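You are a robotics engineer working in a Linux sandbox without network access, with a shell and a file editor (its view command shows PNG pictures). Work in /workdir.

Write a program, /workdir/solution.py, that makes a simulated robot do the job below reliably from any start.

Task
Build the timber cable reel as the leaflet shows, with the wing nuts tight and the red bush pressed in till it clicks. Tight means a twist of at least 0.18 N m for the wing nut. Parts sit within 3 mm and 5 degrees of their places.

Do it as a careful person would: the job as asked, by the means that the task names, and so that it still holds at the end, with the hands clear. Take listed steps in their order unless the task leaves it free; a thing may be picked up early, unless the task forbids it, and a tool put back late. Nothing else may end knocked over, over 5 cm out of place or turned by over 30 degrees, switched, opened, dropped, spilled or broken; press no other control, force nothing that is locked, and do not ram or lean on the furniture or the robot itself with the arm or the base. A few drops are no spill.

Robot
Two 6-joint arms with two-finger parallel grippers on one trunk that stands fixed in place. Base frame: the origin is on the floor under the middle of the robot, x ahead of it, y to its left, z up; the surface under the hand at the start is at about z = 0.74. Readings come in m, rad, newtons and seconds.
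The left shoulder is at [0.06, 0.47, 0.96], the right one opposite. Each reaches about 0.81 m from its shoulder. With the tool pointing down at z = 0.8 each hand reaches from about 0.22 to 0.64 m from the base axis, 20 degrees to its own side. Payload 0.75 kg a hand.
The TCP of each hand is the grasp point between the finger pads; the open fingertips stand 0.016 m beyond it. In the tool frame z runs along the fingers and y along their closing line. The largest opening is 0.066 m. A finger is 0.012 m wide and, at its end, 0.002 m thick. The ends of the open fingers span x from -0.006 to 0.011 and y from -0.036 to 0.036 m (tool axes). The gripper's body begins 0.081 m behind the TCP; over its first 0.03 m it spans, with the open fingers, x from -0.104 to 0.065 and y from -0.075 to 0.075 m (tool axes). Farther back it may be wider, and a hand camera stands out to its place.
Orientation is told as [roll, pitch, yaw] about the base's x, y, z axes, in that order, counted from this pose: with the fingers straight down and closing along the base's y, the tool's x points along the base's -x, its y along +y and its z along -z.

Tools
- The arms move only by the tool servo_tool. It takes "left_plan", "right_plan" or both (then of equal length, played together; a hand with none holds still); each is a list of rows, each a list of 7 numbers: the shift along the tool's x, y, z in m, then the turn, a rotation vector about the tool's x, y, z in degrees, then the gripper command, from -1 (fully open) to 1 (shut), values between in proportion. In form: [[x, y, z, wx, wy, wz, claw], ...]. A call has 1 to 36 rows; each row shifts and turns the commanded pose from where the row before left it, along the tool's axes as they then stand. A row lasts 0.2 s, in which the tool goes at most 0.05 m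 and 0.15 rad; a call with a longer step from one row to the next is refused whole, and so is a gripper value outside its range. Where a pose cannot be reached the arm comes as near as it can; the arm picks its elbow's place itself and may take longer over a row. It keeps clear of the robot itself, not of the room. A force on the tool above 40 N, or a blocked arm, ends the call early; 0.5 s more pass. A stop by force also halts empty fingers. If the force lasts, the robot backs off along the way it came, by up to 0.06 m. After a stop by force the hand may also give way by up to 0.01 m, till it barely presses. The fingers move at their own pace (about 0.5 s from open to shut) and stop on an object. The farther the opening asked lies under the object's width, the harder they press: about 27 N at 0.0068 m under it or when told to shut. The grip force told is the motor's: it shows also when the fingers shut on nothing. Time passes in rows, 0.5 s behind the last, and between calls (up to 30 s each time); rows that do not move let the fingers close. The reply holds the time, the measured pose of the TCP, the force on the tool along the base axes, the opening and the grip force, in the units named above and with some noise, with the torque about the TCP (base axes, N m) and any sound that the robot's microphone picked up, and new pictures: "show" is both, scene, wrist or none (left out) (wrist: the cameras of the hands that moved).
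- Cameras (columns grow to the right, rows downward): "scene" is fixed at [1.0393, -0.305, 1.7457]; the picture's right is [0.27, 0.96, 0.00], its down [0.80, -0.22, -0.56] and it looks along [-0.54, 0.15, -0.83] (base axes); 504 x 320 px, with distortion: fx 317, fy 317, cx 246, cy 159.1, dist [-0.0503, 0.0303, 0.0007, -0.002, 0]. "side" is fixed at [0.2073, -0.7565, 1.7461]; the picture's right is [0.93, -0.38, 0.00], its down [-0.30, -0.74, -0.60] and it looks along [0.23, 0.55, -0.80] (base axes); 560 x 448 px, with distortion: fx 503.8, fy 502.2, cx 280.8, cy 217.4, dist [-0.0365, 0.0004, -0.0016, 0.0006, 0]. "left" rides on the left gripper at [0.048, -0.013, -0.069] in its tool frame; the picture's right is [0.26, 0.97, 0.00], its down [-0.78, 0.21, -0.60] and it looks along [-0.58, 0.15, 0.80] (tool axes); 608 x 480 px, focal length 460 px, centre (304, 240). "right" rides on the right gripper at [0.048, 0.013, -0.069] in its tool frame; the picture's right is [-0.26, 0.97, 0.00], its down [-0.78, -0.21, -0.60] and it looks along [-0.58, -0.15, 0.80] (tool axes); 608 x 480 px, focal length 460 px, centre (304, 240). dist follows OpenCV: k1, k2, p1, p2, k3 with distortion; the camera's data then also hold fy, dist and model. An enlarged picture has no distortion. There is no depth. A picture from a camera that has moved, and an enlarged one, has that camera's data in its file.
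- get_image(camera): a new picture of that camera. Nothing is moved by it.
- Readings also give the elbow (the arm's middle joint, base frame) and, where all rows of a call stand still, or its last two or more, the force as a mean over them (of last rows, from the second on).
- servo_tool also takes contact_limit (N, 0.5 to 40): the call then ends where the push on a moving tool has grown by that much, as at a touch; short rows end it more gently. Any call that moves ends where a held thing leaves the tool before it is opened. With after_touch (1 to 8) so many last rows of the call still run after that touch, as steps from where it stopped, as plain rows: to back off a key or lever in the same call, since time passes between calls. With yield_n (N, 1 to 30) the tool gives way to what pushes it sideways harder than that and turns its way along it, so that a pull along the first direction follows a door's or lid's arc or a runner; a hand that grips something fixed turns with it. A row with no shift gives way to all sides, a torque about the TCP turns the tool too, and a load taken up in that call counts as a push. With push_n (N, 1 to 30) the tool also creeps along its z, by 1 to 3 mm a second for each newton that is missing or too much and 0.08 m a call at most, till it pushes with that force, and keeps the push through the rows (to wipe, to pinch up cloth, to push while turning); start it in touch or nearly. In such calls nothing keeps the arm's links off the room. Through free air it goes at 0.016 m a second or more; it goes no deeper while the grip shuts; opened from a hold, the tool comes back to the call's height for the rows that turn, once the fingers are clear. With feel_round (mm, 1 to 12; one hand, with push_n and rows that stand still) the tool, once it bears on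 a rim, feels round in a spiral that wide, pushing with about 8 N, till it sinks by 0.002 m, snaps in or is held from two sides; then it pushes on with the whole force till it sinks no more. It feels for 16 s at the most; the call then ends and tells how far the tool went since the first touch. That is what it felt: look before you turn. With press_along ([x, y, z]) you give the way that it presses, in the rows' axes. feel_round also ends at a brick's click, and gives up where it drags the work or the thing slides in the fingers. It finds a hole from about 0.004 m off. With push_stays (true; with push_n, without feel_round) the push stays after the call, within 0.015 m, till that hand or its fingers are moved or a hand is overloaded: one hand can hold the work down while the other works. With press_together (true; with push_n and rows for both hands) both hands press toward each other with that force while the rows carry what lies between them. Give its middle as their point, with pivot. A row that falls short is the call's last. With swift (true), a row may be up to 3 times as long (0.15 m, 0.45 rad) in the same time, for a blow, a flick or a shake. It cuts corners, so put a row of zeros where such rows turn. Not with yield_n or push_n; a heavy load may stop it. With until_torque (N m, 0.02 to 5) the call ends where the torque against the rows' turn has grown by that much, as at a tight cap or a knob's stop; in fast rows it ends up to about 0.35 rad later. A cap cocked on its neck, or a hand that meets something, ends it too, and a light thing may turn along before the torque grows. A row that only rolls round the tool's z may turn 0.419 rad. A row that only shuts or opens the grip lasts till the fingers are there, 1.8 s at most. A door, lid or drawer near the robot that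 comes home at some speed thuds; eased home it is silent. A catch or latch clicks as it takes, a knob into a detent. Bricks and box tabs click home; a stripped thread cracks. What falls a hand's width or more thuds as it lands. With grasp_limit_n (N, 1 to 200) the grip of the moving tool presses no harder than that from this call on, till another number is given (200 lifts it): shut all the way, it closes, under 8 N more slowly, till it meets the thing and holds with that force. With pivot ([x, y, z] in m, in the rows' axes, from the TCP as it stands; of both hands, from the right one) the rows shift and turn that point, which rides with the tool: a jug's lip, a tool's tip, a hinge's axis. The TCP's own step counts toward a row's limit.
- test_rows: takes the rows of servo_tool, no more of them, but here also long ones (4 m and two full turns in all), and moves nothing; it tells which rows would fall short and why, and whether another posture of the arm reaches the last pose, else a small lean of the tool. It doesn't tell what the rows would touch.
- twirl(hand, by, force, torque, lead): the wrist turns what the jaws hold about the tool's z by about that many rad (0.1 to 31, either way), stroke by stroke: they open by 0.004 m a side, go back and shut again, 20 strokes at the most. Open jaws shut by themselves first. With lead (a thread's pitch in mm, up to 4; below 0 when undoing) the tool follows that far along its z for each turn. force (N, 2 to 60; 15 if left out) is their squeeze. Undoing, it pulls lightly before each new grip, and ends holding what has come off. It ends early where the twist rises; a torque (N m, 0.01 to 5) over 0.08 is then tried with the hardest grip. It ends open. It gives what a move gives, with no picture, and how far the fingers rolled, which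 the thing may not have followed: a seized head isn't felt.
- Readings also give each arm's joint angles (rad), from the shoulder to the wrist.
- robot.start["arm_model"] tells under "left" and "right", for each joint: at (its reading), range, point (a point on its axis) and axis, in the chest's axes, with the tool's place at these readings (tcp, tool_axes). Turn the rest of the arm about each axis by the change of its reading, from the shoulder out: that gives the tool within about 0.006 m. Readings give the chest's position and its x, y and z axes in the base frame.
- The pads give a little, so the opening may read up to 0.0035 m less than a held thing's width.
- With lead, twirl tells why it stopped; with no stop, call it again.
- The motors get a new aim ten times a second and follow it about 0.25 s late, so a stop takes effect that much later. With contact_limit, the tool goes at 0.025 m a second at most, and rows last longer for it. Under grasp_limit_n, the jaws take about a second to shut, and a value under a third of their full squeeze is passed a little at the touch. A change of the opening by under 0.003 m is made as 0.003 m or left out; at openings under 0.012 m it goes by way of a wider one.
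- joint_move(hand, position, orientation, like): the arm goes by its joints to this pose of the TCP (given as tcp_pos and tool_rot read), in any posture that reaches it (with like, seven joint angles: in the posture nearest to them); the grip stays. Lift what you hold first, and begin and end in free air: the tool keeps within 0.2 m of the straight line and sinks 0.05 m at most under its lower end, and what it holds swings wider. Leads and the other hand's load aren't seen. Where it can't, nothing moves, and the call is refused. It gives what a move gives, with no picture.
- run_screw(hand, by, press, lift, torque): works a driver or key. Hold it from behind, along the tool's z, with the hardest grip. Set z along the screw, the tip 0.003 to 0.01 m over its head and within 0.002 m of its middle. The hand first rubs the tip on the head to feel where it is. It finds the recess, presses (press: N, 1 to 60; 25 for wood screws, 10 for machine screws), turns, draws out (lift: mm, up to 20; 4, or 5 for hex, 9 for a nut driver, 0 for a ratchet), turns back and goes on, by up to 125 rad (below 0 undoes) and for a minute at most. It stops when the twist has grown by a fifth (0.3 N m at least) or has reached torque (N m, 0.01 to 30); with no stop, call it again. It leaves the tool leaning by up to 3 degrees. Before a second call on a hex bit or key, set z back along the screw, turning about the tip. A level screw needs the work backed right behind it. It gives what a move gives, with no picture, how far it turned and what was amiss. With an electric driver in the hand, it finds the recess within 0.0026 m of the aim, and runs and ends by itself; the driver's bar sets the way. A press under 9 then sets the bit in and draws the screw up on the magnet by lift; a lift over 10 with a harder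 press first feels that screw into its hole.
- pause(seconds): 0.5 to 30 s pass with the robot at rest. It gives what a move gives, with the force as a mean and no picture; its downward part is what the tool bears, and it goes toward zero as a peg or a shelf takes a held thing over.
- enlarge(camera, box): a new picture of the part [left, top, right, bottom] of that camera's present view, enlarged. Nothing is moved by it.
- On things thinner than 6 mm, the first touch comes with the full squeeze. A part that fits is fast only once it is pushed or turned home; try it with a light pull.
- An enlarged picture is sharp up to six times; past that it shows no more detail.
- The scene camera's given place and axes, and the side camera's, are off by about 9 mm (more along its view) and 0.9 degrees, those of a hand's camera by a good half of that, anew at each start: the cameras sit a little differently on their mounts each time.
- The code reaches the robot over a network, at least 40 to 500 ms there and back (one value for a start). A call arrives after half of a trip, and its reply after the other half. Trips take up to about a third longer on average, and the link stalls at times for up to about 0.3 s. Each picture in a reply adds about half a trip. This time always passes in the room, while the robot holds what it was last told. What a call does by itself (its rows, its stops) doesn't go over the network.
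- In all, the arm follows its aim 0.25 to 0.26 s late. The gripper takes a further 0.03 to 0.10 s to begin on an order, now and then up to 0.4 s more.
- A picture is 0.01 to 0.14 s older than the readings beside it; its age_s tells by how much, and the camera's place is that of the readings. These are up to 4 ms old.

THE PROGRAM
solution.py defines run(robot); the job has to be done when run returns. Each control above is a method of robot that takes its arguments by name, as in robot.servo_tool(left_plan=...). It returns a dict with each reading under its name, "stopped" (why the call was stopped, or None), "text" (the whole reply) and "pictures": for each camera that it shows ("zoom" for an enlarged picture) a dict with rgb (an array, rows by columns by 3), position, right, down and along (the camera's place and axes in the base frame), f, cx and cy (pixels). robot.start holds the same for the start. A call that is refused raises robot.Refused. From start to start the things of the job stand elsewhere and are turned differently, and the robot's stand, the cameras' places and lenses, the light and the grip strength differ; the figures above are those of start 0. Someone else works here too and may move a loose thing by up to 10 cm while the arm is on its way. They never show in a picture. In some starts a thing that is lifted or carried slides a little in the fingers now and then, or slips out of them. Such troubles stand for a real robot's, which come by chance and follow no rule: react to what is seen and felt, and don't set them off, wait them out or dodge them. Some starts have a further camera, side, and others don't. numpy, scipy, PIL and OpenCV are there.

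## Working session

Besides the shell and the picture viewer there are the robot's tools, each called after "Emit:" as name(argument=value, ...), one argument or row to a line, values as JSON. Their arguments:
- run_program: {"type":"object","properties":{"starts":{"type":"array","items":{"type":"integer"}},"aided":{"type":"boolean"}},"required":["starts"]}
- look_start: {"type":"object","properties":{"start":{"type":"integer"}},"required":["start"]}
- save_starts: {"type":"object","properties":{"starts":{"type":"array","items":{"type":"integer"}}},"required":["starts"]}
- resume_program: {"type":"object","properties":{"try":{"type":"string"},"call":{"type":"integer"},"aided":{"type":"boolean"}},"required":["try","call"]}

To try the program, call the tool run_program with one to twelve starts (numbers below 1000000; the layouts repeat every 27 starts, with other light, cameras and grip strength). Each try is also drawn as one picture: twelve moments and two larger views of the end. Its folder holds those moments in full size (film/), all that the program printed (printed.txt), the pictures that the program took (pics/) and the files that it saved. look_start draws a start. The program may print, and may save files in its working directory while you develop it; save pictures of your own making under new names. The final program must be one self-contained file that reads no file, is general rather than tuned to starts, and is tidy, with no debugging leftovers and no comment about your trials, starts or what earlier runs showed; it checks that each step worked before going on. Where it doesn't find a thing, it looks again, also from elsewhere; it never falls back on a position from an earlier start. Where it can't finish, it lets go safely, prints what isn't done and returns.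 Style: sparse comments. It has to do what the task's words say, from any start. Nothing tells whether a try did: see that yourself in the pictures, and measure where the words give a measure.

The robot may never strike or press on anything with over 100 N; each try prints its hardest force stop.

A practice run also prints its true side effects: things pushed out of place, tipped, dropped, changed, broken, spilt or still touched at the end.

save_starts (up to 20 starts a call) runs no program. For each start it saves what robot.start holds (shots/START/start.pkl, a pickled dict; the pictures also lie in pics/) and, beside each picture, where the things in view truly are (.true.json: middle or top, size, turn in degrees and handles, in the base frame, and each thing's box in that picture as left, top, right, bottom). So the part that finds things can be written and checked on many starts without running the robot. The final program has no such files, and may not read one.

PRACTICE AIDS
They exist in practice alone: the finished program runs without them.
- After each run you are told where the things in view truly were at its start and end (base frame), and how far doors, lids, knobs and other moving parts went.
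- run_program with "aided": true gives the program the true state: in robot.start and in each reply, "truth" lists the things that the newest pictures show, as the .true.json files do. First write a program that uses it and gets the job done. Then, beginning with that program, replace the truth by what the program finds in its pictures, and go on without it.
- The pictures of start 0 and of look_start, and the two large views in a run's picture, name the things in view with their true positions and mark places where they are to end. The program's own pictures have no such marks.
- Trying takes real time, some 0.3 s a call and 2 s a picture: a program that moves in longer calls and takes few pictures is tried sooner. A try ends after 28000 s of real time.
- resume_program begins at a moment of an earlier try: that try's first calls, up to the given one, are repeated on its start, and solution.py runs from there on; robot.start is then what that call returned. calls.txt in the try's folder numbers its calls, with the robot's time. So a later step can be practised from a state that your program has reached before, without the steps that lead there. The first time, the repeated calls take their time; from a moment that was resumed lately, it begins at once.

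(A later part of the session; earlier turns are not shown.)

```bash
cd /workdir; cat src/i_job.py
```

```text
# ---------------------------------------------------------------- building

SEATS = {TUBE: [flat(0, 0, FLOOR)],
         STAVE: [flat(0, 0, FLOOR, a) @ pose(X * 72.5 * MM) for a in np.arange(22.5, 360, 45) * DEG],
         UPPER: [UPPER_SEAT],
         WASHER: [pose(rod + Z * DECK) for rod in RODS],
         NUT: [pose(rod + Z * (DECK + 4 * MM)) for rod in RODS],
         BUSH: [flat(0, 0, DECK + 8.5 * MM)]}

PATIENCE, SEARCHES = 40, 4
# How far off the aim, in mm, a part is tried after each miss.
ASIDE = np.array([(0, 0), (0, 0), (2, 0), (-1.5, 0), (0, 1), (-2.5, 0), (1.5, 0), (0, -1), (0, 0)]) * MM
FIRST_TURN, WRIST_END, LEAD = 5.0, 2.7, PITCH / (2 * np.pi)


class Job(Site):
    def empty_seats(self, kind):
        return [seat for seat in SEATS[kind]
                if not any(other is kind and norm(at(taken) - at(seat)) < 0.01 for other, taken in self.built)]

    def next_seat(self, kind):
        """The far seats first, so that the last and tightest one is nearest to the arm."""
        def way_round(seat):
            return (bearing(at(self.reel @ seat) - at(self.reel)) - bearing(self.right.base - at(self.reel)) - 0.4) % (2 * np.pi)
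        return min(self.empty_seats(kind), key=way_round)

    def fetch(self, kind, seat, turns, leaning, opening=None, grasps=None):
        """Takes such a part in the right hand, for the seat under one of those turns; None if it is only brought nearer."""
        parts = sorted(self.placed(kind), key=lambda part: norm(part.middle - self.right.base) + 0.1 * len(part.failed))
        if not parts:
            return self.search(kind)
        goals = [(0, self.reel @ seat @ flat(0, 0, 0, turn)) for turn in turns]
        grasps = [grasp for grasp in grasps or kind.grasps if grasp.tilt < leaning]
        use = functools.partial(self.best_move, self.right, grasps=grasps, goals=goals, leaning=leaning, opening=opening)
        for part in parts:
            cost, grasp, goal = use(Room(self.heights(part)), part)
            log('fetch', kind.name, round(cost, 2))
            if cost > 3 + 1.5 * part.hops and self.shift(part, use):
                return None
            if cost < np.inf:
                seat = inv(self.reel) @ goal
                self.pick(self.right, part, grasp)
                return seat
        self.doubt(parts[0], 'no hand can move the %s' % kind.name)

    def aim(self, seat):
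        """The tool's pose that seats the held part, by a look at both the part and the reel."""
        arm = self.right
        view = arm.look()
        held = self.see_held(arm, view)
        return self.sight_reel(view, [held]) @ seat @ inv(arm.held)

    def insert(self, goal, depth, beyond=5 * MM, least=None):
        """Lines the part up over an opening that deep and lowers it in. True if it went home."""
        arm, foot = self.right, at(self.right.held)
        entry = moved(goal, Z * (depth - 1 * MM))
        level = put(entry, foot)[2]
        entered = arm.line_up(entry, foot) < 4 * MM and arm.dip(foot, level - 5 * MM, 8 * MM) < level - 2.5 * MM
        left = arm.press(goal, beyond, 0.005) if entered else depth
        log('  insert', entered, gap(arm.tool @ arm.held, goal @ arm.held) * 1e3)
        self.check_hold(arm)
        if left > (least or 3.5 * MM):
            arm.glide(moved(arm.tool, Z * (depth + 6 * MM - arm.tool[2, 3] + goal[2, 3])), 0.01)
        return left <= (least or 3.5 * MM)

    def approach(self, seat, offset, aim=None):
        """Takes the held part near its seat and aims from there."""
        arm = self.right
        for last in (False, True):
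            self.go(arm, moved(self.reel @ seat @ inv(arm.held), offset), rest=1, show='wrist')
            try:
                return (aim or self.aim)(seat)
            except Moved:
                if last:
                    raise
                self.find_reel()

    def lower_in(self, seat, offset, depth, aim=None, **options):
        arm = self.right
        goal = self.approach(seat, offset, aim)
        for attempt in range(3):
            if attempt:
                arm.glide(moved(goal, offset), 0.015, rest=1, show='wrist')
                goal = (aim or self.aim)(seat)
            aside = goal[:3, :2] @ ASIDE[self.misses % len(ASIDE)] * (1, 1, 0)
            self.misses += 1
            if self.insert(moved(goal, aside), depth, **options):
                self.misses = 0
                return
        raise Trouble('the %s does not go in' % arm.part.kind.name)

    def leave(self, seat, room=6 * MM):
        arm, part = self.right, self.right.part
        self.check_hold(arm)
        self.let_go(arm, room)
        self.record(part, seat)

    def record(self, part, seat):
        """Counts the part as built, and checks that it sits in its seat."""
        arm = self.right
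        self.loose.remove(part)
        self.built.append((part.kind, seat))
        arm.opening = OPENING
        arm.follow([arm.q], rest=2, show='wrist')
        self.confirm(self.built[-1], arm.look())

    def sits(self, view, entry):
        """Whether this picture shows the built part in its seat."""
        kind, seat = entry
        try:
            reel = self.sight_reel(view)
        except Moved:
            return False
        if kind is UPPER:
            return lean_of(reel) < 0.03 and abs(reel[2, 3] - BENCH) < 3.5 * MM
        built, self.built = self.built, [other for other in self.built if other is not entry]
        seen = self.see(view, Part(kind, reel @ seat, kind.rests[0]), 2 * MM, 0.62 if kind is WASHER else 0.5)
        self.built = built
        if seen is None:
            return False
        miss = gap(seen @ pose(kind.middle), reel @ seat @ pose(kind.middle))
        log('  sits', kind.name, miss * 1e3)
        return norm(miss[:2]) < 3 * MM and abs(miss[2]) < 3.5 * MM

    def confirm(self, entry, view):
        """Checks a built part in that picture, and if need be from other sides."""
        kind, seat = entry
        if self.sits(view, entry):
            return
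        self.find_reel()
        for turn in (0, 1.2, -1.2):
            view = self.view_of(self.right, put(self.reel @ seat, kind.middle), 0.22, turn)
            if view and self.sits(view, entry):
                return
        self.built = [other for other in self.built if other is not entry]
        raise Lost(Part(kind, self.reel @ seat, kind.rests[0]), at(self.reel @ seat), 'is not seen in its seat')

    def inspect(self, kinds):
        """Checks that the built parts of those kinds are all still in their seats."""
        self.find_reel()
        view = self.view_of(self.right, at(self.reel) + Z * DECK, 0.26) or self.right.look()
        for entry in list(self.built):
            if entry[0] in kinds:
                self.confirm(entry, view)

    def fit_tube(self, seat):
        seat = self.fetch(TUBE, seat, TURNS, 0.6)
        if seat is not None:
            self.lower_in(seat, Z * 0.03, PLY - FLOOR)
            self.leave(seat)

    def fit_stave(self, seat):
        seat = self.fetch(STAVE, seat, [0], 0.55, 0.025)
        if seat is not None:
            self.lower_in(seat, Z * 0.022 + (self.reel @ seat)[:3, 0] * 0.014, PLY - FLOOR)
            self.leave(seat, 4 * MM)

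    def aim_from_aside(self, seat):
        """Like aim, but the flange hides the reel from its own hand's camera, so the left one looks."""
        arm = self.right
        self.see_held(arm, arm.look())
        view = self.view_of(self.left, at(self.reel) + Z * 0.07, 0.36, lean=0.6, beside=True)
        if view is None:
            return self.reel @ seat @ inv(arm.held)
        held = arm.tool @ arm.held
        fit = Fit([view], UPPER.shape, held, [4 * MM, 4 * MM, 3 * MM, 0.02, 0.02, 0.02], (10, 6, 3, 2))
        reel = self.see_reel(view, [(UPPER.shape, fit.T)])
        log('  aside', round(fit.share, 2), fit.seen, gap(fit.T, held) * 1e3)
        snap('aside', view, [(UPPER.shape, fit.T)])
        if reel is None:
            raise Moved()
        if fit.share > 0.6:
            self.reel = moved(self.reel, (at(reel @ seat) - at(fit.T) - at(self.reel) + at(held)) * (1, 1, 0))
        return self.reel @ seat @ inv(arm.held)

    def fit_upper(self, seat):
        if all(part.support < BENCH + 0.05 for part in self.placed(UPPER)):
            self.inspect([TUBE, STAVE])
        seat = self.fetch(UPPER, seat, np.arange(4) * np.pi / 2, 0.6)
        if seat is not None:
            depth = ROD_TOP - seat[2, 3]
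            self.lower_in(seat, Z * (depth + 0.014), depth, self.aim_from_aside, beyond=10 * MM)
            self.leave(seat)

    def fit_washer(self, seat):
        seat = self.fetch(WASHER, seat, TURNS, 0.2)
        if seat is not None:
            self.lower_in(seat, Z * 0.04, ROD_TOP - DECK, beyond=3 * MM)
            self.leave(seat)

    def start_nut(self, seat):
        """Sets the held nut on its rod and turns it till a light pull no longer lifts it."""
        arm = self.right
        seats = [moved(seat, Z * THREAD) @ flat(0, 0, 0, turn) for turn in TURNS]
        seat = min(seats, key=lambda seat: abs(arm.unchain(self.reel @ seat @ inv(arm.held))[5] + FIRST_TURN / 2))
        for _ in range(4):
            goal, foot = self.approach(seat, Z * 0.025), at(arm.held)
            arm.line_up(goal, foot)
            height = arm.dip(foot, put(goal, foot)[2] - 2.5 * MM, 0)
            log('  on rod', (height - put(goal, foot)[2]) * 1e3, foot * 1e3)
            arm.roll(FIRST_TURN, 0.3, until_torque=0.2)
            rep('started', arm)
            self.check_hold(arm)
            start, height = arm.q, put(arm.tool, foot)[2]
            arm.follow([arm.dipped(foot, height + 8 * MM)], bearing_on=True)
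            rep('pulled', arm)
            if put(arm.tool, foot)[2] < height + 3 * MM:
                arm.follow([start], lead=0)
                return flat(*at(seat)[:2], seat[2, 3] - FIRST_TURN * LEAD, yaw_of(inv(self.reel) @ arm.tool @ arm.held))
            arm.glide(moved(arm.tool, Z * 0.015), 0.01)
        raise Trouble('the wing nut does not take the thread')

    def fit_nut(self, seat):
        if self.fetch(NUT, seat, TURNS, 0.1, grasps=BY_BARREL) is not None:
            nut = self.right.part
            nut.begun, nut.doubts = self.start_nut(seat), 0
            nut.T = self.let_go(self.right)

    def by_wings(self, nut):
        """The tool's pose on the nut's wing tips that leaves the wrist the longest stroke."""
        poses = [nut.T @ flat(0, 0, 0, turn) @ BY_WINGS.T for turn in (0, np.pi)]
        return min(poses, key=lambda T: (self.right.unchain(T)[5] + WRIST_END) % (2 * np.pi))

    def wind(self, nut):
        """Runs a started nut down by its wing tips, stroke by stroke, till it is tight."""
        arm, drags, twist = self.right, [0.06], 0.0
        seat = min(SEATS[NUT], key=lambda seat: norm(at(seat) - at(nut.begun)))
        nut.T, arm.opening = self.reel @ nut.begun, BY_WINGS.opening
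        self.go(arm, self.by_wings(nut) @ BACK, rest=1, show='wrist')
        view = arm.look()
        nut.T = self.sight_reel(view) @ nut.begun
        for stroke in range(24):
            seen = self.see(view, nut, 4 * MM)
            if seen is None:
                self.doubt(nut, 'the wing nut is not seen on its rod')
            nut.T = nut.seated(seen, BENCH + max(nut.begun[2, 3], seat[2, 3]))
            goal = min((nut.T @ flat(0, 0, 0, turn) @ BY_WINGS.T for turn in (0, np.pi)), key=lambda T: norm(gap(T, arm.tool)))
            if not stroke:
                arm.glide(goal, 0.015)
            arm.settle(goal, within=1.3 * MM, upright=1.8 * MM, tries=4)
            arm.grip(0)
            rep('shut', arm)
            start, tight = arm.q[5], False
            if abs(arm.width - BY_WINGS.width + 1.5 * MM) < 2 * MM:
                if twist < 0.07 and arm.roll(WRIST_END - start, 0.2, until_torque=0.15):
                    twist = arm.twist - np.median(drags)
                    drags.append(arm.twist)
                else:
                    twist = self.tighten(np.median(drags))
                    tight = twist > 0.21
                rep('turned %.1f' % ((nut.begun[2, 3] - seat[2, 3]) * 1e3), arm)
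            nut.T = nut.T @ flat(0, 0, (start - arm.q[5]) * LEAD, start - arm.q[5])
            nut.begun = flat(*at(seat)[:2], nut.T[2, 3] - BENCH, yaw_of(inv(self.reel) @ nut.T))
            slipped = arm.width < BY_WINGS.width - 6 * MM
            arm.grip(BY_WINGS.opening)
            if tight:
                print('A wing nut is tight at %.2f N m.' % twist)
                arm.glide(arm.raised(arm.tool @ BACK, 0), 0.015)
                return self.record(nut, flat(*at(seat), yaw_of(nut.begun)))
            if slipped:
                raise Moved()
            arm.roll(arm.unchain(self.by_wings(nut))[5] - arm.bend(arm.q)[5] - arm.q[5], show='wrist')
            view = arm.look()
        raise Trouble('the wing nut does not come tight')

    def tighten(self, drag):
        """Turns on in small steps, till finger-tight or the fingers slip; gives the twist reached beyond the drag."""
        arm, twists = self.right, [0.0] * 3
        width, best = arm.width, 0.0
        while len(twists) < 15 and arm.q[5] < WRIST_END + 0.1 and arm.width > width - 0.5 * MM and best < 0.275:
            arm.roll(0.04)
            twists.append(arm.twist - drag)
            best = max(best, np.mean(twists[-3:]))
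        log('  tighten', drag, np.array(twists[3:]) * 100, best)
        return best

    def fit_bush(self, seat):
        seat = self.fetch(BUSH, seat, TURNS, 0.3)
        if seat is not None:
            bush, self.right.clicked = self.right.part, False
            self.lower_in(seat, Z * 0.035, SPIGOT, beyond=2 * MM, least=4.5 * MM)
            self.check_hold(self.right)
            bush.begun, bush.doubts = seat, 0
            bush.T = self.let_go(self.right)

    def press_home(self, bush):
        """Presses on the bush's collar with the fingertips, harder and harder till it clicks."""
        arm, room = self.right, Room(self.heights(bush))
        if not arm.clicked:
            bush.T, arm.opening = self.reel @ bush.begun, ON_COLLAR[0].opening
            grasp = min(ON_COLLAR, key=lambda grasp: self.access(arm, room, bush.T @ grasp.T, grasp.opening))
            self.go(arm, bush.T @ grasp.T @ BACK, rest=1, show='wrist')
            view = arm.look()
            bush.T = self.sight_reel(view) @ bush.begun
            seen = self.see(view, bush, 4 * MM)
            if seen is None or norm((at(seen) - at(bush.T))[:2]) > 4 * MM:
                self.doubt(bush, 'the bush is not seen in the hub')
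            goal = bush.T @ grasp.T
            arm.line_up(moved(goal, Z * 4 * MM), np.array([PAD, 0, TIP]))
            q = arm.solve(goal, -0.06)
            for beyond in np.arange(0, 39, 6) * MM:
                going = arm.follow([arm.borne_down(q, beyond)], rest=2, bearing_on=True)
                rep('press %d' % (beyond * 1e3), arm)
                if arm.clicked or not going or arm.tool[2, 3] < goal[2, 3] - 5 * MM:
                    break
            arm.follow([arm.q], lead=0)
            arm.glide(goal @ BACK, 0.015)
            if not arm.clicked:
                raise Trouble('the bush does not click')
        self.record(bush, bush.begun)

    def doubt(self, part, why):
        """Takes the part for lost, so that it is looked for anew, once that has happened a few times."""
        part.doubts += 1
        raise Lost(part, part.middle) if part.doubts > 2 else Trouble(why)

    def search(self, kind, place=None):
        """Looks for missing parts of that kind, lying in any way: first near that place, then all over."""
        tried = []
        if place is not None:
            arm = min(self.arms, key=lambda arm: norm(place - arm.base))
            target = np.r_[place[:2], BENCH + self.heights()[cell_of(place)] / 2]
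            if any(self.look_for(kind, tried, arm, target, turn) for turn in (0, 0.9)):
                return
            for support in self.supports(kind, place, 0.04)[::-2]:
                self.enter(self.look_closer(kind, np.r_[place[:2], support], 0.05))
                if not self.missing(kind):
                    return
        looks = [(arm, target, turn) for turn in (0, 0.9, -0.9) for arm in self.arms for target in self.lookouts(arm)]
        for look in looks if place is None else sorted(looks, key=lambda look: norm(look[1] - place) + abs(look[2])):
            if self.look_for(kind, tried, *look):
                return
        self.searches += 1
        if not self.placed(kind):
            raise Trouble('a %s cannot be found' % kind.name)

    def try_view(self, arm, target, distance, turn):
        with contextlib.suppress(Trouble):
            return self.view_of(arm, target, distance, turn)

    def look_for(self, kind, tried, arm, target, turn):
        """Follows up what a picture from afar hints at. True once no part of that kind is missing."""
        levels = BENCH + np.array([0, FLOOR, PLY] + [DECK] * self.decked + [SEATS[kind][0][2, 3]] * (kind is UPPER))
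        view = self.try_view(arm, target, 0.38, turn)
        for part in find_parts([view], kind, kind.rests, levels, None, self.things()) if view else []:
            before, supports = sum(norm(part.middle - middle) < 0.02 for middle in tried), self.supports(kind, part.middle)
            if self.missing(kind) and self.is_new(part) and before < 2 and len(supports):
                tried.append(part.middle)
                place = np.r_[part.middle[:2], supports[np.abs(supports - part.support).argmin()]]
                self.enter(self.look_closer(kind, place, 0.025, 0.6 - 1.2 * before))
        return not self.missing(kind)

    def supports(self, kind, place, reach=0.012):
        """The levels on which such a part may lie at that place."""
        discs = [(self.reel, DECK if self.decked else PLY)] + [(other.T, PLY) for other in self.placed(UPPER)]
        heights = np.maximum(self.ground, paint([(Shape(1).bulk(cylinder(RIM_RADIUS, 0, top)), T) for T, top in discs]))
        levels = set(np.round(heights[self.top & (distance_to(place) < reach)] / (2 * MM)) * 2)
        levels |= {RACK_FLOOR / MM} if RACK_TOP / MM in levels else set()
        levels |= {seat[2, 3] / MM for seat in self.seats_near(kind, place, 0.025)}
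        return BENCH + np.array(sorted(levels)) * MM

    def seats_near(self, kind, place, reach):
        return [seat for seat in self.empty_seats(kind) if norm((at(self.reel @ seat) - place)[:2]) < reach]

    def look_closer(self, kind, place, reach, turn=0.6):
        """The part, if any, that pictures from close by show within reach of that place."""
        middle, distance = place + Z * kind.radius / 2, 0.14 + kind.radius + reach
        arms = sorted(self.arms, key=lambda arm: norm(place - arm.base))
        views = filter(None, (self.try_view(arm, middle, distance, way) for arm in arms for way in (turn, -turn)))
        view, span = next(views, None), kind.radius + reach + 0.01
        if view is None:
            return []
        found = find_parts([view], kind, kind.rests, self.supports(kind, place), (place[:2] - span, place[:2] + span), self.things())
        log('  closer', kind.name, place * 1e3, self.supports(kind, place) * 1e3, [(round(p.score, 2), p.middle * 1e3) for p in found])
        found = [part for part in found if self.is_new(part) and norm((part.middle - place)[:2]) < reach
                 and (np.abs(self.supports(kind, part.middle) - part.support) < 3 * MM).any()]
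        if not found or found[0].score < 0.55:
            both = [view] + list(itertools.islice(views, 1))
            found = [part for part in find_tumbled(both, kind, place, reach, self.things()) if self.is_new(part)] + found
            log('  tumbled', [(round(p.score, 2), p.middle * 1e3, round(lean_of(p.T) / DEG)) for p in found[:2]])
        snap('closer', view, [(kind.shape, p.T) for p in found[:1]])
        for part in found:
            # What stands on a rod or has clicked home is not to be pulled at.
            if part.rest is kind.rests[0] and (kind is NUT or kind is BUSH and self.right.clicked):
                for seat in self.seats_near(kind, part.middle, 0.012):
                    part.begun = flat(*at(seat), yaw_of(inv(self.reel) @ part.T))
        return found[:1]

    def step(self):
        """Does the next piece of the job. False once nothing is left."""
        if self.top is None:
            self.survey()
            return True
        if not self.built and norm((at(self.reel) - self.right.base)[:2]) > WITHIN_REACH:
            self.bring_near()
            return True
        for part in self.loose:
            if part.begun is not None:
                (self.wind if part.kind is NUT else self.press_home)(part)
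                return True
        steps = self.fit_tube, self.fit_stave, self.fit_upper, self.fit_washer, self.fit_nut, self.fit_bush
        for kind, fit in zip(KINDS, steps):
            if self.empty_seats(kind):
                if kind not in (TUBE, UPPER, NUT) or not self.free_hemmed_in():
                    fit(self.next_seat(kind))
                return True
        self.inspect([UPPER, NUT, BUSH])
        return False

    def put_away(self, arm):
        """Sets down what the hand holds at a free place, at another after each failure, and at last where it is."""
        part, room = arm.part, Room(self.heights(arm.part))
        arm.fumbles += 1
        if arm.fumbles > 5:
            self.lower_here(arm)
            raise Lost(part, part.middle)
        spots = self.spots(part, {arm}, on_deck=False)[2 * (arm.fumbles - 1):]
        goals = [(cost + (rest is not part.kind.rests[0]), goal, rest)
                 for rest in part.rests() for cost, goal in placings(spots, rest)]
        goals = [(cost + self.access(arm, room, self.resting(arm, room, goal), arm.grasp.opening), goal, rest)
                 for cost, goal, rest in goals]
        cost, goal, rest = min(goals, key=first, default=[np.inf] * 3)
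        if cost == np.inf:
            raise Trouble('there is no room to set the %s down' % part.kind.name)
        self.set_down(arm, goal, rest)

    def lower_here(self, arm):
        """Lowers the held part onto whatever lies under it and lets go."""
        part = arm.part
        cargo = put(arm.tool @ arm.held, part.kind.skin)
        with contextlib.suppress(Trouble):
            arm.touch_down(moved(arm.tool, -Z * max(Room(self.heights(part)).over(cargo, 2), 0)), 0.01)
        part.T = arm.tool @ arm.held
        self.let_go(arm)

    def withdraw(self, arm):
        """Opens an empty hand and draws it back, if it is among things."""
        if arm.part is None and Room(self.heights()).over(np.vstack(hand_at(arm.tool, arm.width)), 10) < 0.02:
            arm.grip(min(max(arm.width + 0.012, arm.opening), OPENING))
            with contextlib.suppress(Trouble):
                arm.glide(arm.raised(arm.tool @ BACK, 0), 0.015)

    def recover(self, trouble):
        """Gets the hands clear and finds out how things stand."""
        for arm in self.arms:
            self.withdraw(arm)
        if isinstance(trouble, Lost) and trouble.part in self.loose:
            self.loose.remove(trouble.part)
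        try:
            if isinstance(trouble, Moved):
                self.find_reel()
        finally:
            for arm in self.arms:
                if arm.part is not None:
                    self.put_away(arm)
        if isinstance(trouble, Lost):
            self.search(trouble.part.kind, trouble.place)
        if self.misses and not self.decked:
            self.inspect([TUBE, STAVE])

    def work(self):
        """Goes on till the reel is built, or till many steps in a row have brought it no further."""
        trouble, most, idle = None, 0, 0
        while idle < PATIENCE and self.searches < SEARCHES:
            try:
                if trouble:
                    self.recover(trouble)
                    trouble = None
                if not self.step():
                    return None
            except Exception as error:
                log('TROUBLE', repr(error), '' if isinstance(error, Trouble) else 'BUG ' + __import__('traceback').format_exc())
                print('Setback: %s.' % error)
                trouble = error
            most, idle = max(most, len(self.built)), (idle + 1) * (len(self.built) <= most)
        return trouble or Trouble('no step brings the job any further')

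    def finish(self):
        """Lets go of anything held and takes the hands clear."""
        for arm, action in itertools.product(self.arms, (self.put_away, self.lower_here)):
            if arm.part is not None:
                    action(arm)
        for action, arm in itertools.product((self.withdraw, self.park), self.arms):
                action(arm)

    def undone(self):
        left = [(len(self.empty_seats(kind)), kind.name) for kind in KINDS]
        return ', '.join('%d x %s' % pair for pair in left if pair[0]) or 'the last check'
```

```bash
cd /workdir; cat src/b_arm.py
```

```text
# ---------------------------------------------------------------- arms

WRIST_TO_TOOL = np.array([[0.0, 0, 1], [0, 1, 0], [-1, 0, 0]])
OPENING, TIP, PAD = 66 * MM, 15.7 * MM, 4 * MM
# How far each joint gives under the arm's own weight and under a load, in rad per N m.
SAG, SOFTNESS = np.array([(0, 2.6, 2.2, 10, 4, 0), (0, 6, 8, 30, 18, 0)]) * 1e-3
# Half the band in which friction holds each joint against its command, in rad, and what each N m adds to it.
STICTION, DRAG = np.array([(2, 4.2, 5, 2.3, 3.4, 4), (0, 1.4, 0.8, 0, 0, 0)]) * 1e-3
PADS = np.array([PAD, 0, 0.01])
SHOULDER, ROLL = np.eye(6)[[1, 5]]
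# How far off a joint ends once it has been moved.
SCATTER = np.array([1.2, 2.6, 1.8, 2.0, 2.0, 2.0]) * 1e-3


class Arm:
    """One arm: its kinematics, the error of its readings and its moves. Poses are true poses."""

    def __init__(self, robot, side):
        self.robot, self.side, self.reply = robot, side, robot.start
        model = robot.start['arm_model'][side]
        joints = [0, 1, 3, 4, 5, 6]
        points = np.array(model['point'] + [model['tcp']])
        self.mirror = 1 if side == 'right' else -1
        self.signs = np.array([self.mirror, 1, 1, self.mirror, 1, self.mirror])
        self.base = points[1] + robot.start['chest position']
        self.links = [norm(points[b] - points[a]) for a, b in ((1, 3), (3, 5), (5, 7))]
        upper = points[3] - points[1]
        self.rest = np.arctan2(upper[2], upper[:2] @ unit(points[5, :2] - points[1, :2])) + model['at'][1]
        self.limits = np.array(model['range'])[joints]
        self.error = np.zeros(16)
        self.load = 0.0
        self.opening = OPENING
        self.doubt = 61
        self.looked = None
        self.parked = self.clicked = False
        self.part = self.grasp = self.held = None
        self.fumbles = 0
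        self.read(robot.start)
        self.slack = self.droop(self.q)[0]
        self.lens = inv(self.chain(self.q)[0]) @ camera_pose(robot.start['pictures'][side])

    def chain(self, q):
        """Tool pose, joint axes and points on them, for the arm without errors."""
        turn = rot(Z * q[0])
        lift = self.rest - q[1]
        elbow = self.base + turn @ np.array([np.cos(lift), 0, np.sin(lift)]) * self.links[0]
        fore = turn @ rot(Y * (q[1] + q[2] - np.pi / 2))
        wrist = elbow + fore[:, 0] * self.links[1]
        hand = fore @ rot(X * q[3]) @ rot(Y * q[4])
        T = pose(wrist + hand[:, 0] * self.links[2], hand @ rot(X * q[5]) @ WRIST_TO_TOOL)
        axes = np.array([Z, turn[:, 1], turn[:, 1], fore[:, 0], hand[:, 1], hand[:, 0]])
        return T, axes, np.array([self.base, self.base, elbow, wrist, wrist, wrist])

    def place_wrist(self, azimuth, out, up, pointing):
        """The first five joints for a wrist place and a finger direction, or None."""
        a, b, _ = self.links
        span = np.hypot(out, up)
        if not 0.12 < span < a + b - 1e-4:
            return None
        lift = np.arctan2(up, out) + np.arccos((a * a + span * span - b * b) / (2 * a * span))
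        pitch = np.arctan2(up - a * np.sin(lift), out - a * np.cos(lift))
        d = (rot(Z * azimuth) @ rot(-Y * pitch)).T @ pointing
        shoulder = self.rest - lift
        return np.array([azimuth, shoulder, np.pi / 2 - shoulder - pitch,
                         np.arctan2(d[1], -d[2]), np.arccos(np.clip(d[0], -1, 1)), 0.0])

    def unchain(self, T):
        w = at(T) - T[:3, 2] * self.links[2] - self.base
        q = self.place_wrist(bearing(w), np.hypot(w[0], w[1]), w[2], T[:3, 2])
        if q is not None:
            x = self.chain(q)[0][:3, :3].T @ T[:3, 0]
            q[5] = np.arctan2(x[1], x[0])
        return q

    def torques(self, q, load):
        """Gravity's torque on each joint, from rough link masses."""
        T, axes, points = self.chain(q)
        places = np.array([(points[1] + points[2]) / 2, (points[2] + points[3]) / 2, put(T, (0, 0, -0.115)), at(T)])
        weights = np.array([7.8, 6.9, 8.8, load]) * (np.arange(6)[:, None] <= [1, 2, 4, 4])
        arms = weights @ places - weights.sum(1)[:, None] * points
        return axes[:, 1] * arms[:, 0] - axes[:, 0] * arms[:, 1]

    def bend(self, q, load=None):
        """True joint angles less the read ones."""
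        give = np.r_[0, self.error[12:16], 0]
        return self.error[:6] + give * (self.torques(q, self.load if load is None else load) - [0, 6, 3.5, 0, 0, 0])

    def droop(self, q):
        """How far off the joints the command lies that bears their load, and friction's band round it."""
        own, loaded = self.torques(q, 0), self.torques(q, self.load)
        return -SAG * own - SOFTNESS * (loaded - own), STICTION + DRAG * np.abs(loaded)

    def true(self, q, load=None):
        return self.chain(q + self.bend(q, load))[0]

    def mount(self):
        return self.lens @ pose(self.error[6:9], rot(self.error[9:12]))

    def solve(self, T, spare=0.0):
        """Joint readings at which the tool truly is at T, or None."""
        aim = self.unchain(T)
        if aim is None:
            return None
        q = aim - self.bend(aim - self.bend(aim))
        room = np.minimum(q - self.limits[:, 0], self.limits[:, 1] - q)
        straight = np.pi / 2 - self.rest
        if room.min() < 0.08 + spare or q[2] < straight + 0.2 + spare or q[4] < 0.2 + spare or abs(q[3]) > 2.0:
            return None
        return q

    def read(self, reply):
        self.reply = reply
        angles = np.array(reply[self.side + '_joint angles'])[[0, 1, 3, 4, 5, 6]] * self.signs
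        roll, pitch, yaw = reply[self.side + '_tool_rot']
        T = pose(reply[self.side + '_tcp_pos'], rot(Z * yaw) @ rot(Y * pitch) @ rot(X * roll) @ downward(0))
        q = self.unchain(T)
        self.q = q if q is not None and np.abs(q - angles).max() < 0.02 else angles

    @property
    def tool(self):
        return self.true(self.q)

    @property
    def width(self):
        return self.reply[self.side + '_width']

    @property
    def twist(self):
        return self.reply[self.side + '_wrist_torque'][2]

    @property
    def lift(self):
        return self.reply[self.side + '_contact_force'][2]

    @property
    def borne(self):
        return self.lift > 7.5

    def send(self, rows, aim=None, **options):
        """Runs rows that take the joints' command to aim, or leave it. False if they ended early."""
        claw = float(np.clip(1 - 2 * self.opening / OPENING, -1, 1))
        rows = [[float(v) for v in row] + [claw] for row in rows]
        aim = self.q + self.slack if aim is None else aim
        self.parked = False
        self.read(self.robot.servo_tool(**{self.side + '_plan': rows}, **options))
        heard = self.reply['text'].partition('heard:')[2].partition('\n')[0]
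        if heard: log('  HEARD', heard)
        self.clicked |= 'snap' in heard or 'click' in heard
        stopped = self.reply['stopped'] or 'out of reach' in self.reply['text']
        self.slack = self.droop(self.q)[0] if stopped else aim - self.q
        return not stopped

    def follow(self, path, rest=0, show=None, bearing_on=False, lead=1, **options):
        """Runs through joint readings, leading each joint by its sag and friction. False if it ended early."""
        path = list(path)
        while path:
            sag, band = self.droop(self.q)
            last, lag, rows = self.q, np.clip(self.slack - sag, -lead * band, lead * band), []
            T = self.chain(last + self.slack)[0]
            while path and len(rows) < 30:
                q = path.pop(0)
                sag, band = self.droop(q)
                lag = np.where(np.abs(q - last) > 4e-4, np.sign(q - last) * lead * band, lag)
                U = self.chain(q + sag + lag)[0]
                d = gap(inv(T) @ U, np.eye(4))
                count = int(max(norm(d[:3]) / 0.049, norm(d[3:]) / 0.148)) + 1
                rows += [np.r_[rot(-d[3:] * k / count) @ d[:3], d[3:] / DEG] / count for k in range(count)]
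                T, last = U, q
            rows += [np.zeros(6)] * (0 if path else rest)
            if not self.send(rows, last + sag + lag, **options, **({'show': show} if show and not path else {})):
                return False
            if lead and not bearing_on and not self.borne:
                self.slack = np.clip(self.slack, sag - band, sag + band)
        return True

    def arc(self, start, goal):
        """Joint readings from start to goal, with the wrist going round the shoulder."""
        ends = []
        for q in (start, goal):
            T, _, points = self.chain(q)
            w = points[3] - self.base
            ends.append(np.r_[q[0], w @ heading(q[0]), w[2], rot(-Z * q[0]) @ T[:3, 2], q[5] + q[3] * np.cos(q[4])])
        d = ends[1] - ends[0]
        shift = norm(at(self.chain(goal)[0]) - at(self.chain(start)[0]))
        path = []
        for t in eased(max(shift / 0.038, abs(d[0]) / 0.085, np.hypot(norm(d[3:6]), d[6] - d[0]) / 0.125))[:-1]:
            s = ends[0] + t * d
            pointing = unit(s[3:6])
            up = s[2] + self.links[2] * (s[5] - pointing[2])
            q = self.place_wrist(s[0], min(s[1], np.sqrt(0.603 ** 2 - up ** 2)), up, rot(Z * s[0]) @ pointing)
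            q[5] = s[6] - q[3] * np.cos(q[4])
            path.append(np.clip(q, self.limits[:, 0] + 0.06, self.limits[:, 1] - 0.06))
        return path + [goal]

    def line(self, start, goal, step=0.025):
        """Joint readings along the straight way between two poses."""
        d = gap(goal, start)
        path = [self.solve(nudge(start, d * t), -0.06) for t in eased(max(norm(d[:3]) / step, norm(d[3:]) / 0.11))]
        if any(q is None for q in path) or np.abs(np.diff(path + path[-1:], axis=0)).max() > 1.0:
            raise Trouble('the %s hand cannot go straight there' % self.side)
        return path

    def glide(self, goal, step=0.025, **options):
        return self.follow(self.line(self.tool, goal, step), **options)

    def raised(self, T, height):
        """T lifted to that height, and drawn in as far as the arm's reach asks."""
        inward = -heading(bearing(at(T) - self.base))
        for pull in np.arange(0, 0.2, 0.01):
            U = moved(T, Z * max(height - T[2, 3], 0) + inward * pull)
            if self.solve(U, -0.04) is not None:
                return U
        raise Trouble('the %s hand cannot rise there' % self.side)

    def rise(self, T, height):
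        """Joint readings from T up to that height."""
        steps = eased((height - T[2, 3]) / 0.035) if height > T[2, 3] + 0.003 else []
        return [self.solve(self.raised(T, T[2, 3] + t * (height - T[2, 3])), -0.06) for t in steps]

    def across(self, start, goal):
        """Like arc, but by way of an upright hand where the wrist would pass through straight."""
        path = self.arc(start, goal)
        if min(q[4] for q in path) < min(start[4], goal[4], 0.3) - 0.03:
            middle = self.chain(path[len(path) // 2])[0]
            upright = self.raised(pose(at(middle), swing(middle[:3, 2], -Z) @ middle[:3, :3]), 0)
            via = self.solve(upright, -0.06)
            path = self.arc(start, via) + self.arc(via, goal)
        return path

    def viewpoint(self, target, R, distance, row=120):
        """The pose with axes R that has the target in that picture row, so far from the camera."""
        return pose(target - R @ put(self.mount(), unit(np.array([0, (row - 240) / 460, 1])) * distance), R)

    def jacobian(self, q, point):
        _, axes, places = self.chain(q + self.bend(q))
        return np.vstack([np.cross(axes, put(self.true(q), point) - places).T, axes.T])

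    def dipped(self, point, z):
        """The joints as they are, but with the shoulder turned till that point of the tool is at z."""
        q = self.q
        for _ in range(2):
            q = q + SHOULDER * (z - put(self.true(q), point)[2]) / self.jacobian(q, point)[2, 1]
        return q

    def settle(self, goal, point=PADS, within=0.7 * MM, upright=None, tries=6):
        """Moves as few joints as will do, till that point of the tool is at its goal; gives how far off it ends.

        Without upright, the point is only lined up, so that the shoulder alone will lower it to the goal."""
        weights, off = 1 / np.array([within, within, upright or 1, 0.02, 0.02, 0.025]), np.inf
        for attempt in range(tries + 1):
            q = self.q if upright else self.dipped(point, put(goal, point)[2])
            miss = weights * gap(goal @ pose(point), self.true(q) @ pose(point))
            off, before = (miss / weights)[:3], off
            stuck = off[2] < 1 * MM and norm(off) > max(4 * MM, 2.5 * norm(off - before))
            if norm(miss) < 1 + 0.1 * attempt or attempt == tries or attempt and (self.borne or stuck):
                log('  settle', attempt, miss / weights * 1e3, round((self.tool[2, 3] - goal[2, 3]) * 1e3, 1))
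                return norm(off)
            J = self.jacobian(q, point)
            J = (J if upright else J - np.outer(J[:, 1], J[2] / J[2, 1])) * weights[:, None]
            choices = []
            for moving in itertools.product((0, 1), repeat=6):
                step = np.linalg.solve((J * moving).T @ (J * moving) + 300 * np.eye(6), (J * moving).T @ miss)
                choices.append((norm(miss - J @ step) ** 2 + norm(J * moving * SCATTER) ** 2, step))
            step = min(choices[1:], key=first)[1]
            if not upright and put(self.true(self.q + step), point)[2] < put(goal, point)[2] + 1.5 * MM:
                step -= SHOULDER * 0.006
            self.follow([self.q + step])

    def poise(self, goal, point, height):
        """The pose from which the shoulder alone lowers that point of the tool by height to its goal."""
        q = self.solve(goal, -0.06)
        if q is None:
            raise Trouble('the %s hand does not reach there' % self.side)
        return self.true(q + SHOULDER * height / self.jacobian(q, point)[2, 1])

    def line_up(self, goal, point, **options):
        """Brings that point of the tool to just above its goal."""
        above = self.poise(goal, point, 6 * MM)
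        self.follow(self.line(self.tool, moved(above, Z * 5 * MM), 0.012) + [self.solve(above, -0.06)])
        return self.settle(goal, point, **options)

    def dip(self, point, z, beyond, step=4 * MM):
        """Lowers that point to z by the shoulder alone, and gives its height once it is there or borne."""
        start = self.q
        for extra in np.arange(0, beyond + 1e-6, step):
            aim = self.dipped(point, z - extra)
            self.follow([start + SHOULDER * (aim - start)], bearing_on=True)
            height = put(self.tool, point)[2]
            if height < z + 1.5 * MM:
                break
        log('  dip', extra * 1e3, round((height - z) * 1e3, 1))
        return height

    def borne_down(self, q, beyond):
        """The joints led past q by that much, so that the tool pushes straight down."""
        lever = self.jacobian(q, np.zeros(3))[2]
        push = np.array([0, lever[1], 0.6 * lever[2], 0, 0, 0])
        return q - push * beyond / (push @ lever)

    def press(self, goal, beyond, step=0.008):
        """Goes to the goal and bears down; gives how far above the goal the tool stays."""
        path = self.line(self.tool, goal, step)
        self.follow(path + [self.borne_down(path[-1], beyond)], bearing_on=True)
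        return self.tool[2, 3] - goal[2, 3]

    def touch_down(self, goal, within):
        """Lines up over the goal and goes down to it and on, till something bears the tool."""
        self.line_up(goal, PADS, within=within, tries=3)
        start, last, level = self.q, np.inf, put(goal, PADS)[2]
        for beyond in np.arange(2, 20, 3.5) * MM:
            self.follow([start + SHOULDER * (self.dipped(PADS, level - beyond) - start)], bearing_on=True)
            height = put(self.tool, PADS)[2] - level
            borne = self.borne and (height < 1.5 * MM or last < np.inf)
            if height + beyond > 2 * MM and (borne or height > last - 1.3 * MM):
                break
            last = height
        log('  touch', beyond * 1e3, gap(self.tool, goal) * 1e3, self.reply[self.side + '_contact_force'])

    def roll(self, angle, pace=0.4, **options):
        """Turns the last joint alone, by pace a row. False if it ended early."""
        count = int(abs(angle) / pace) + 1
        return self.send([ROLL * angle / DEG / count] * count, self.q + self.slack + ROLL * angle, **options)

    def grip(self, opening):
        """Sets the fingers, with any push taken off the arm."""
        self.opening = opening
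        self.follow([self.q], rest=2, lead=0)

    def keep_hold(self):
        """Takes the opening as it is now for that of the hold."""
        self.grasp = copy.copy(self.grasp)
        self.grasp.width = self.width + 1 * MM

    def look(self):
        """A picture taken at rest."""
        if self.side not in self.reply['pictures'] or self.looked is self.reply:
            self.send([np.zeros(6)], show='wrist')
        self.looked = self.reply
        return View(self.reply['pictures'][self.side], self)


def eased(rows):
    """Shares of a way that takes that many rows at full pace, with a gentle start and end."""
    n = int(rows + 1.7) if rows > 0.3 else 1
    pace = np.minimum(np.minimum(np.arange(n) + 1, n - np.arange(n) - 0.3) / 2, 1)
    return np.cumsum(pace) / pace.sum()


def camera_pose(picture):
    u, _, v = np.linalg.svd(np.stack([picture['right'], picture['down'], picture['along']], 1))
    return pose(picture['position'], u @ v)
```

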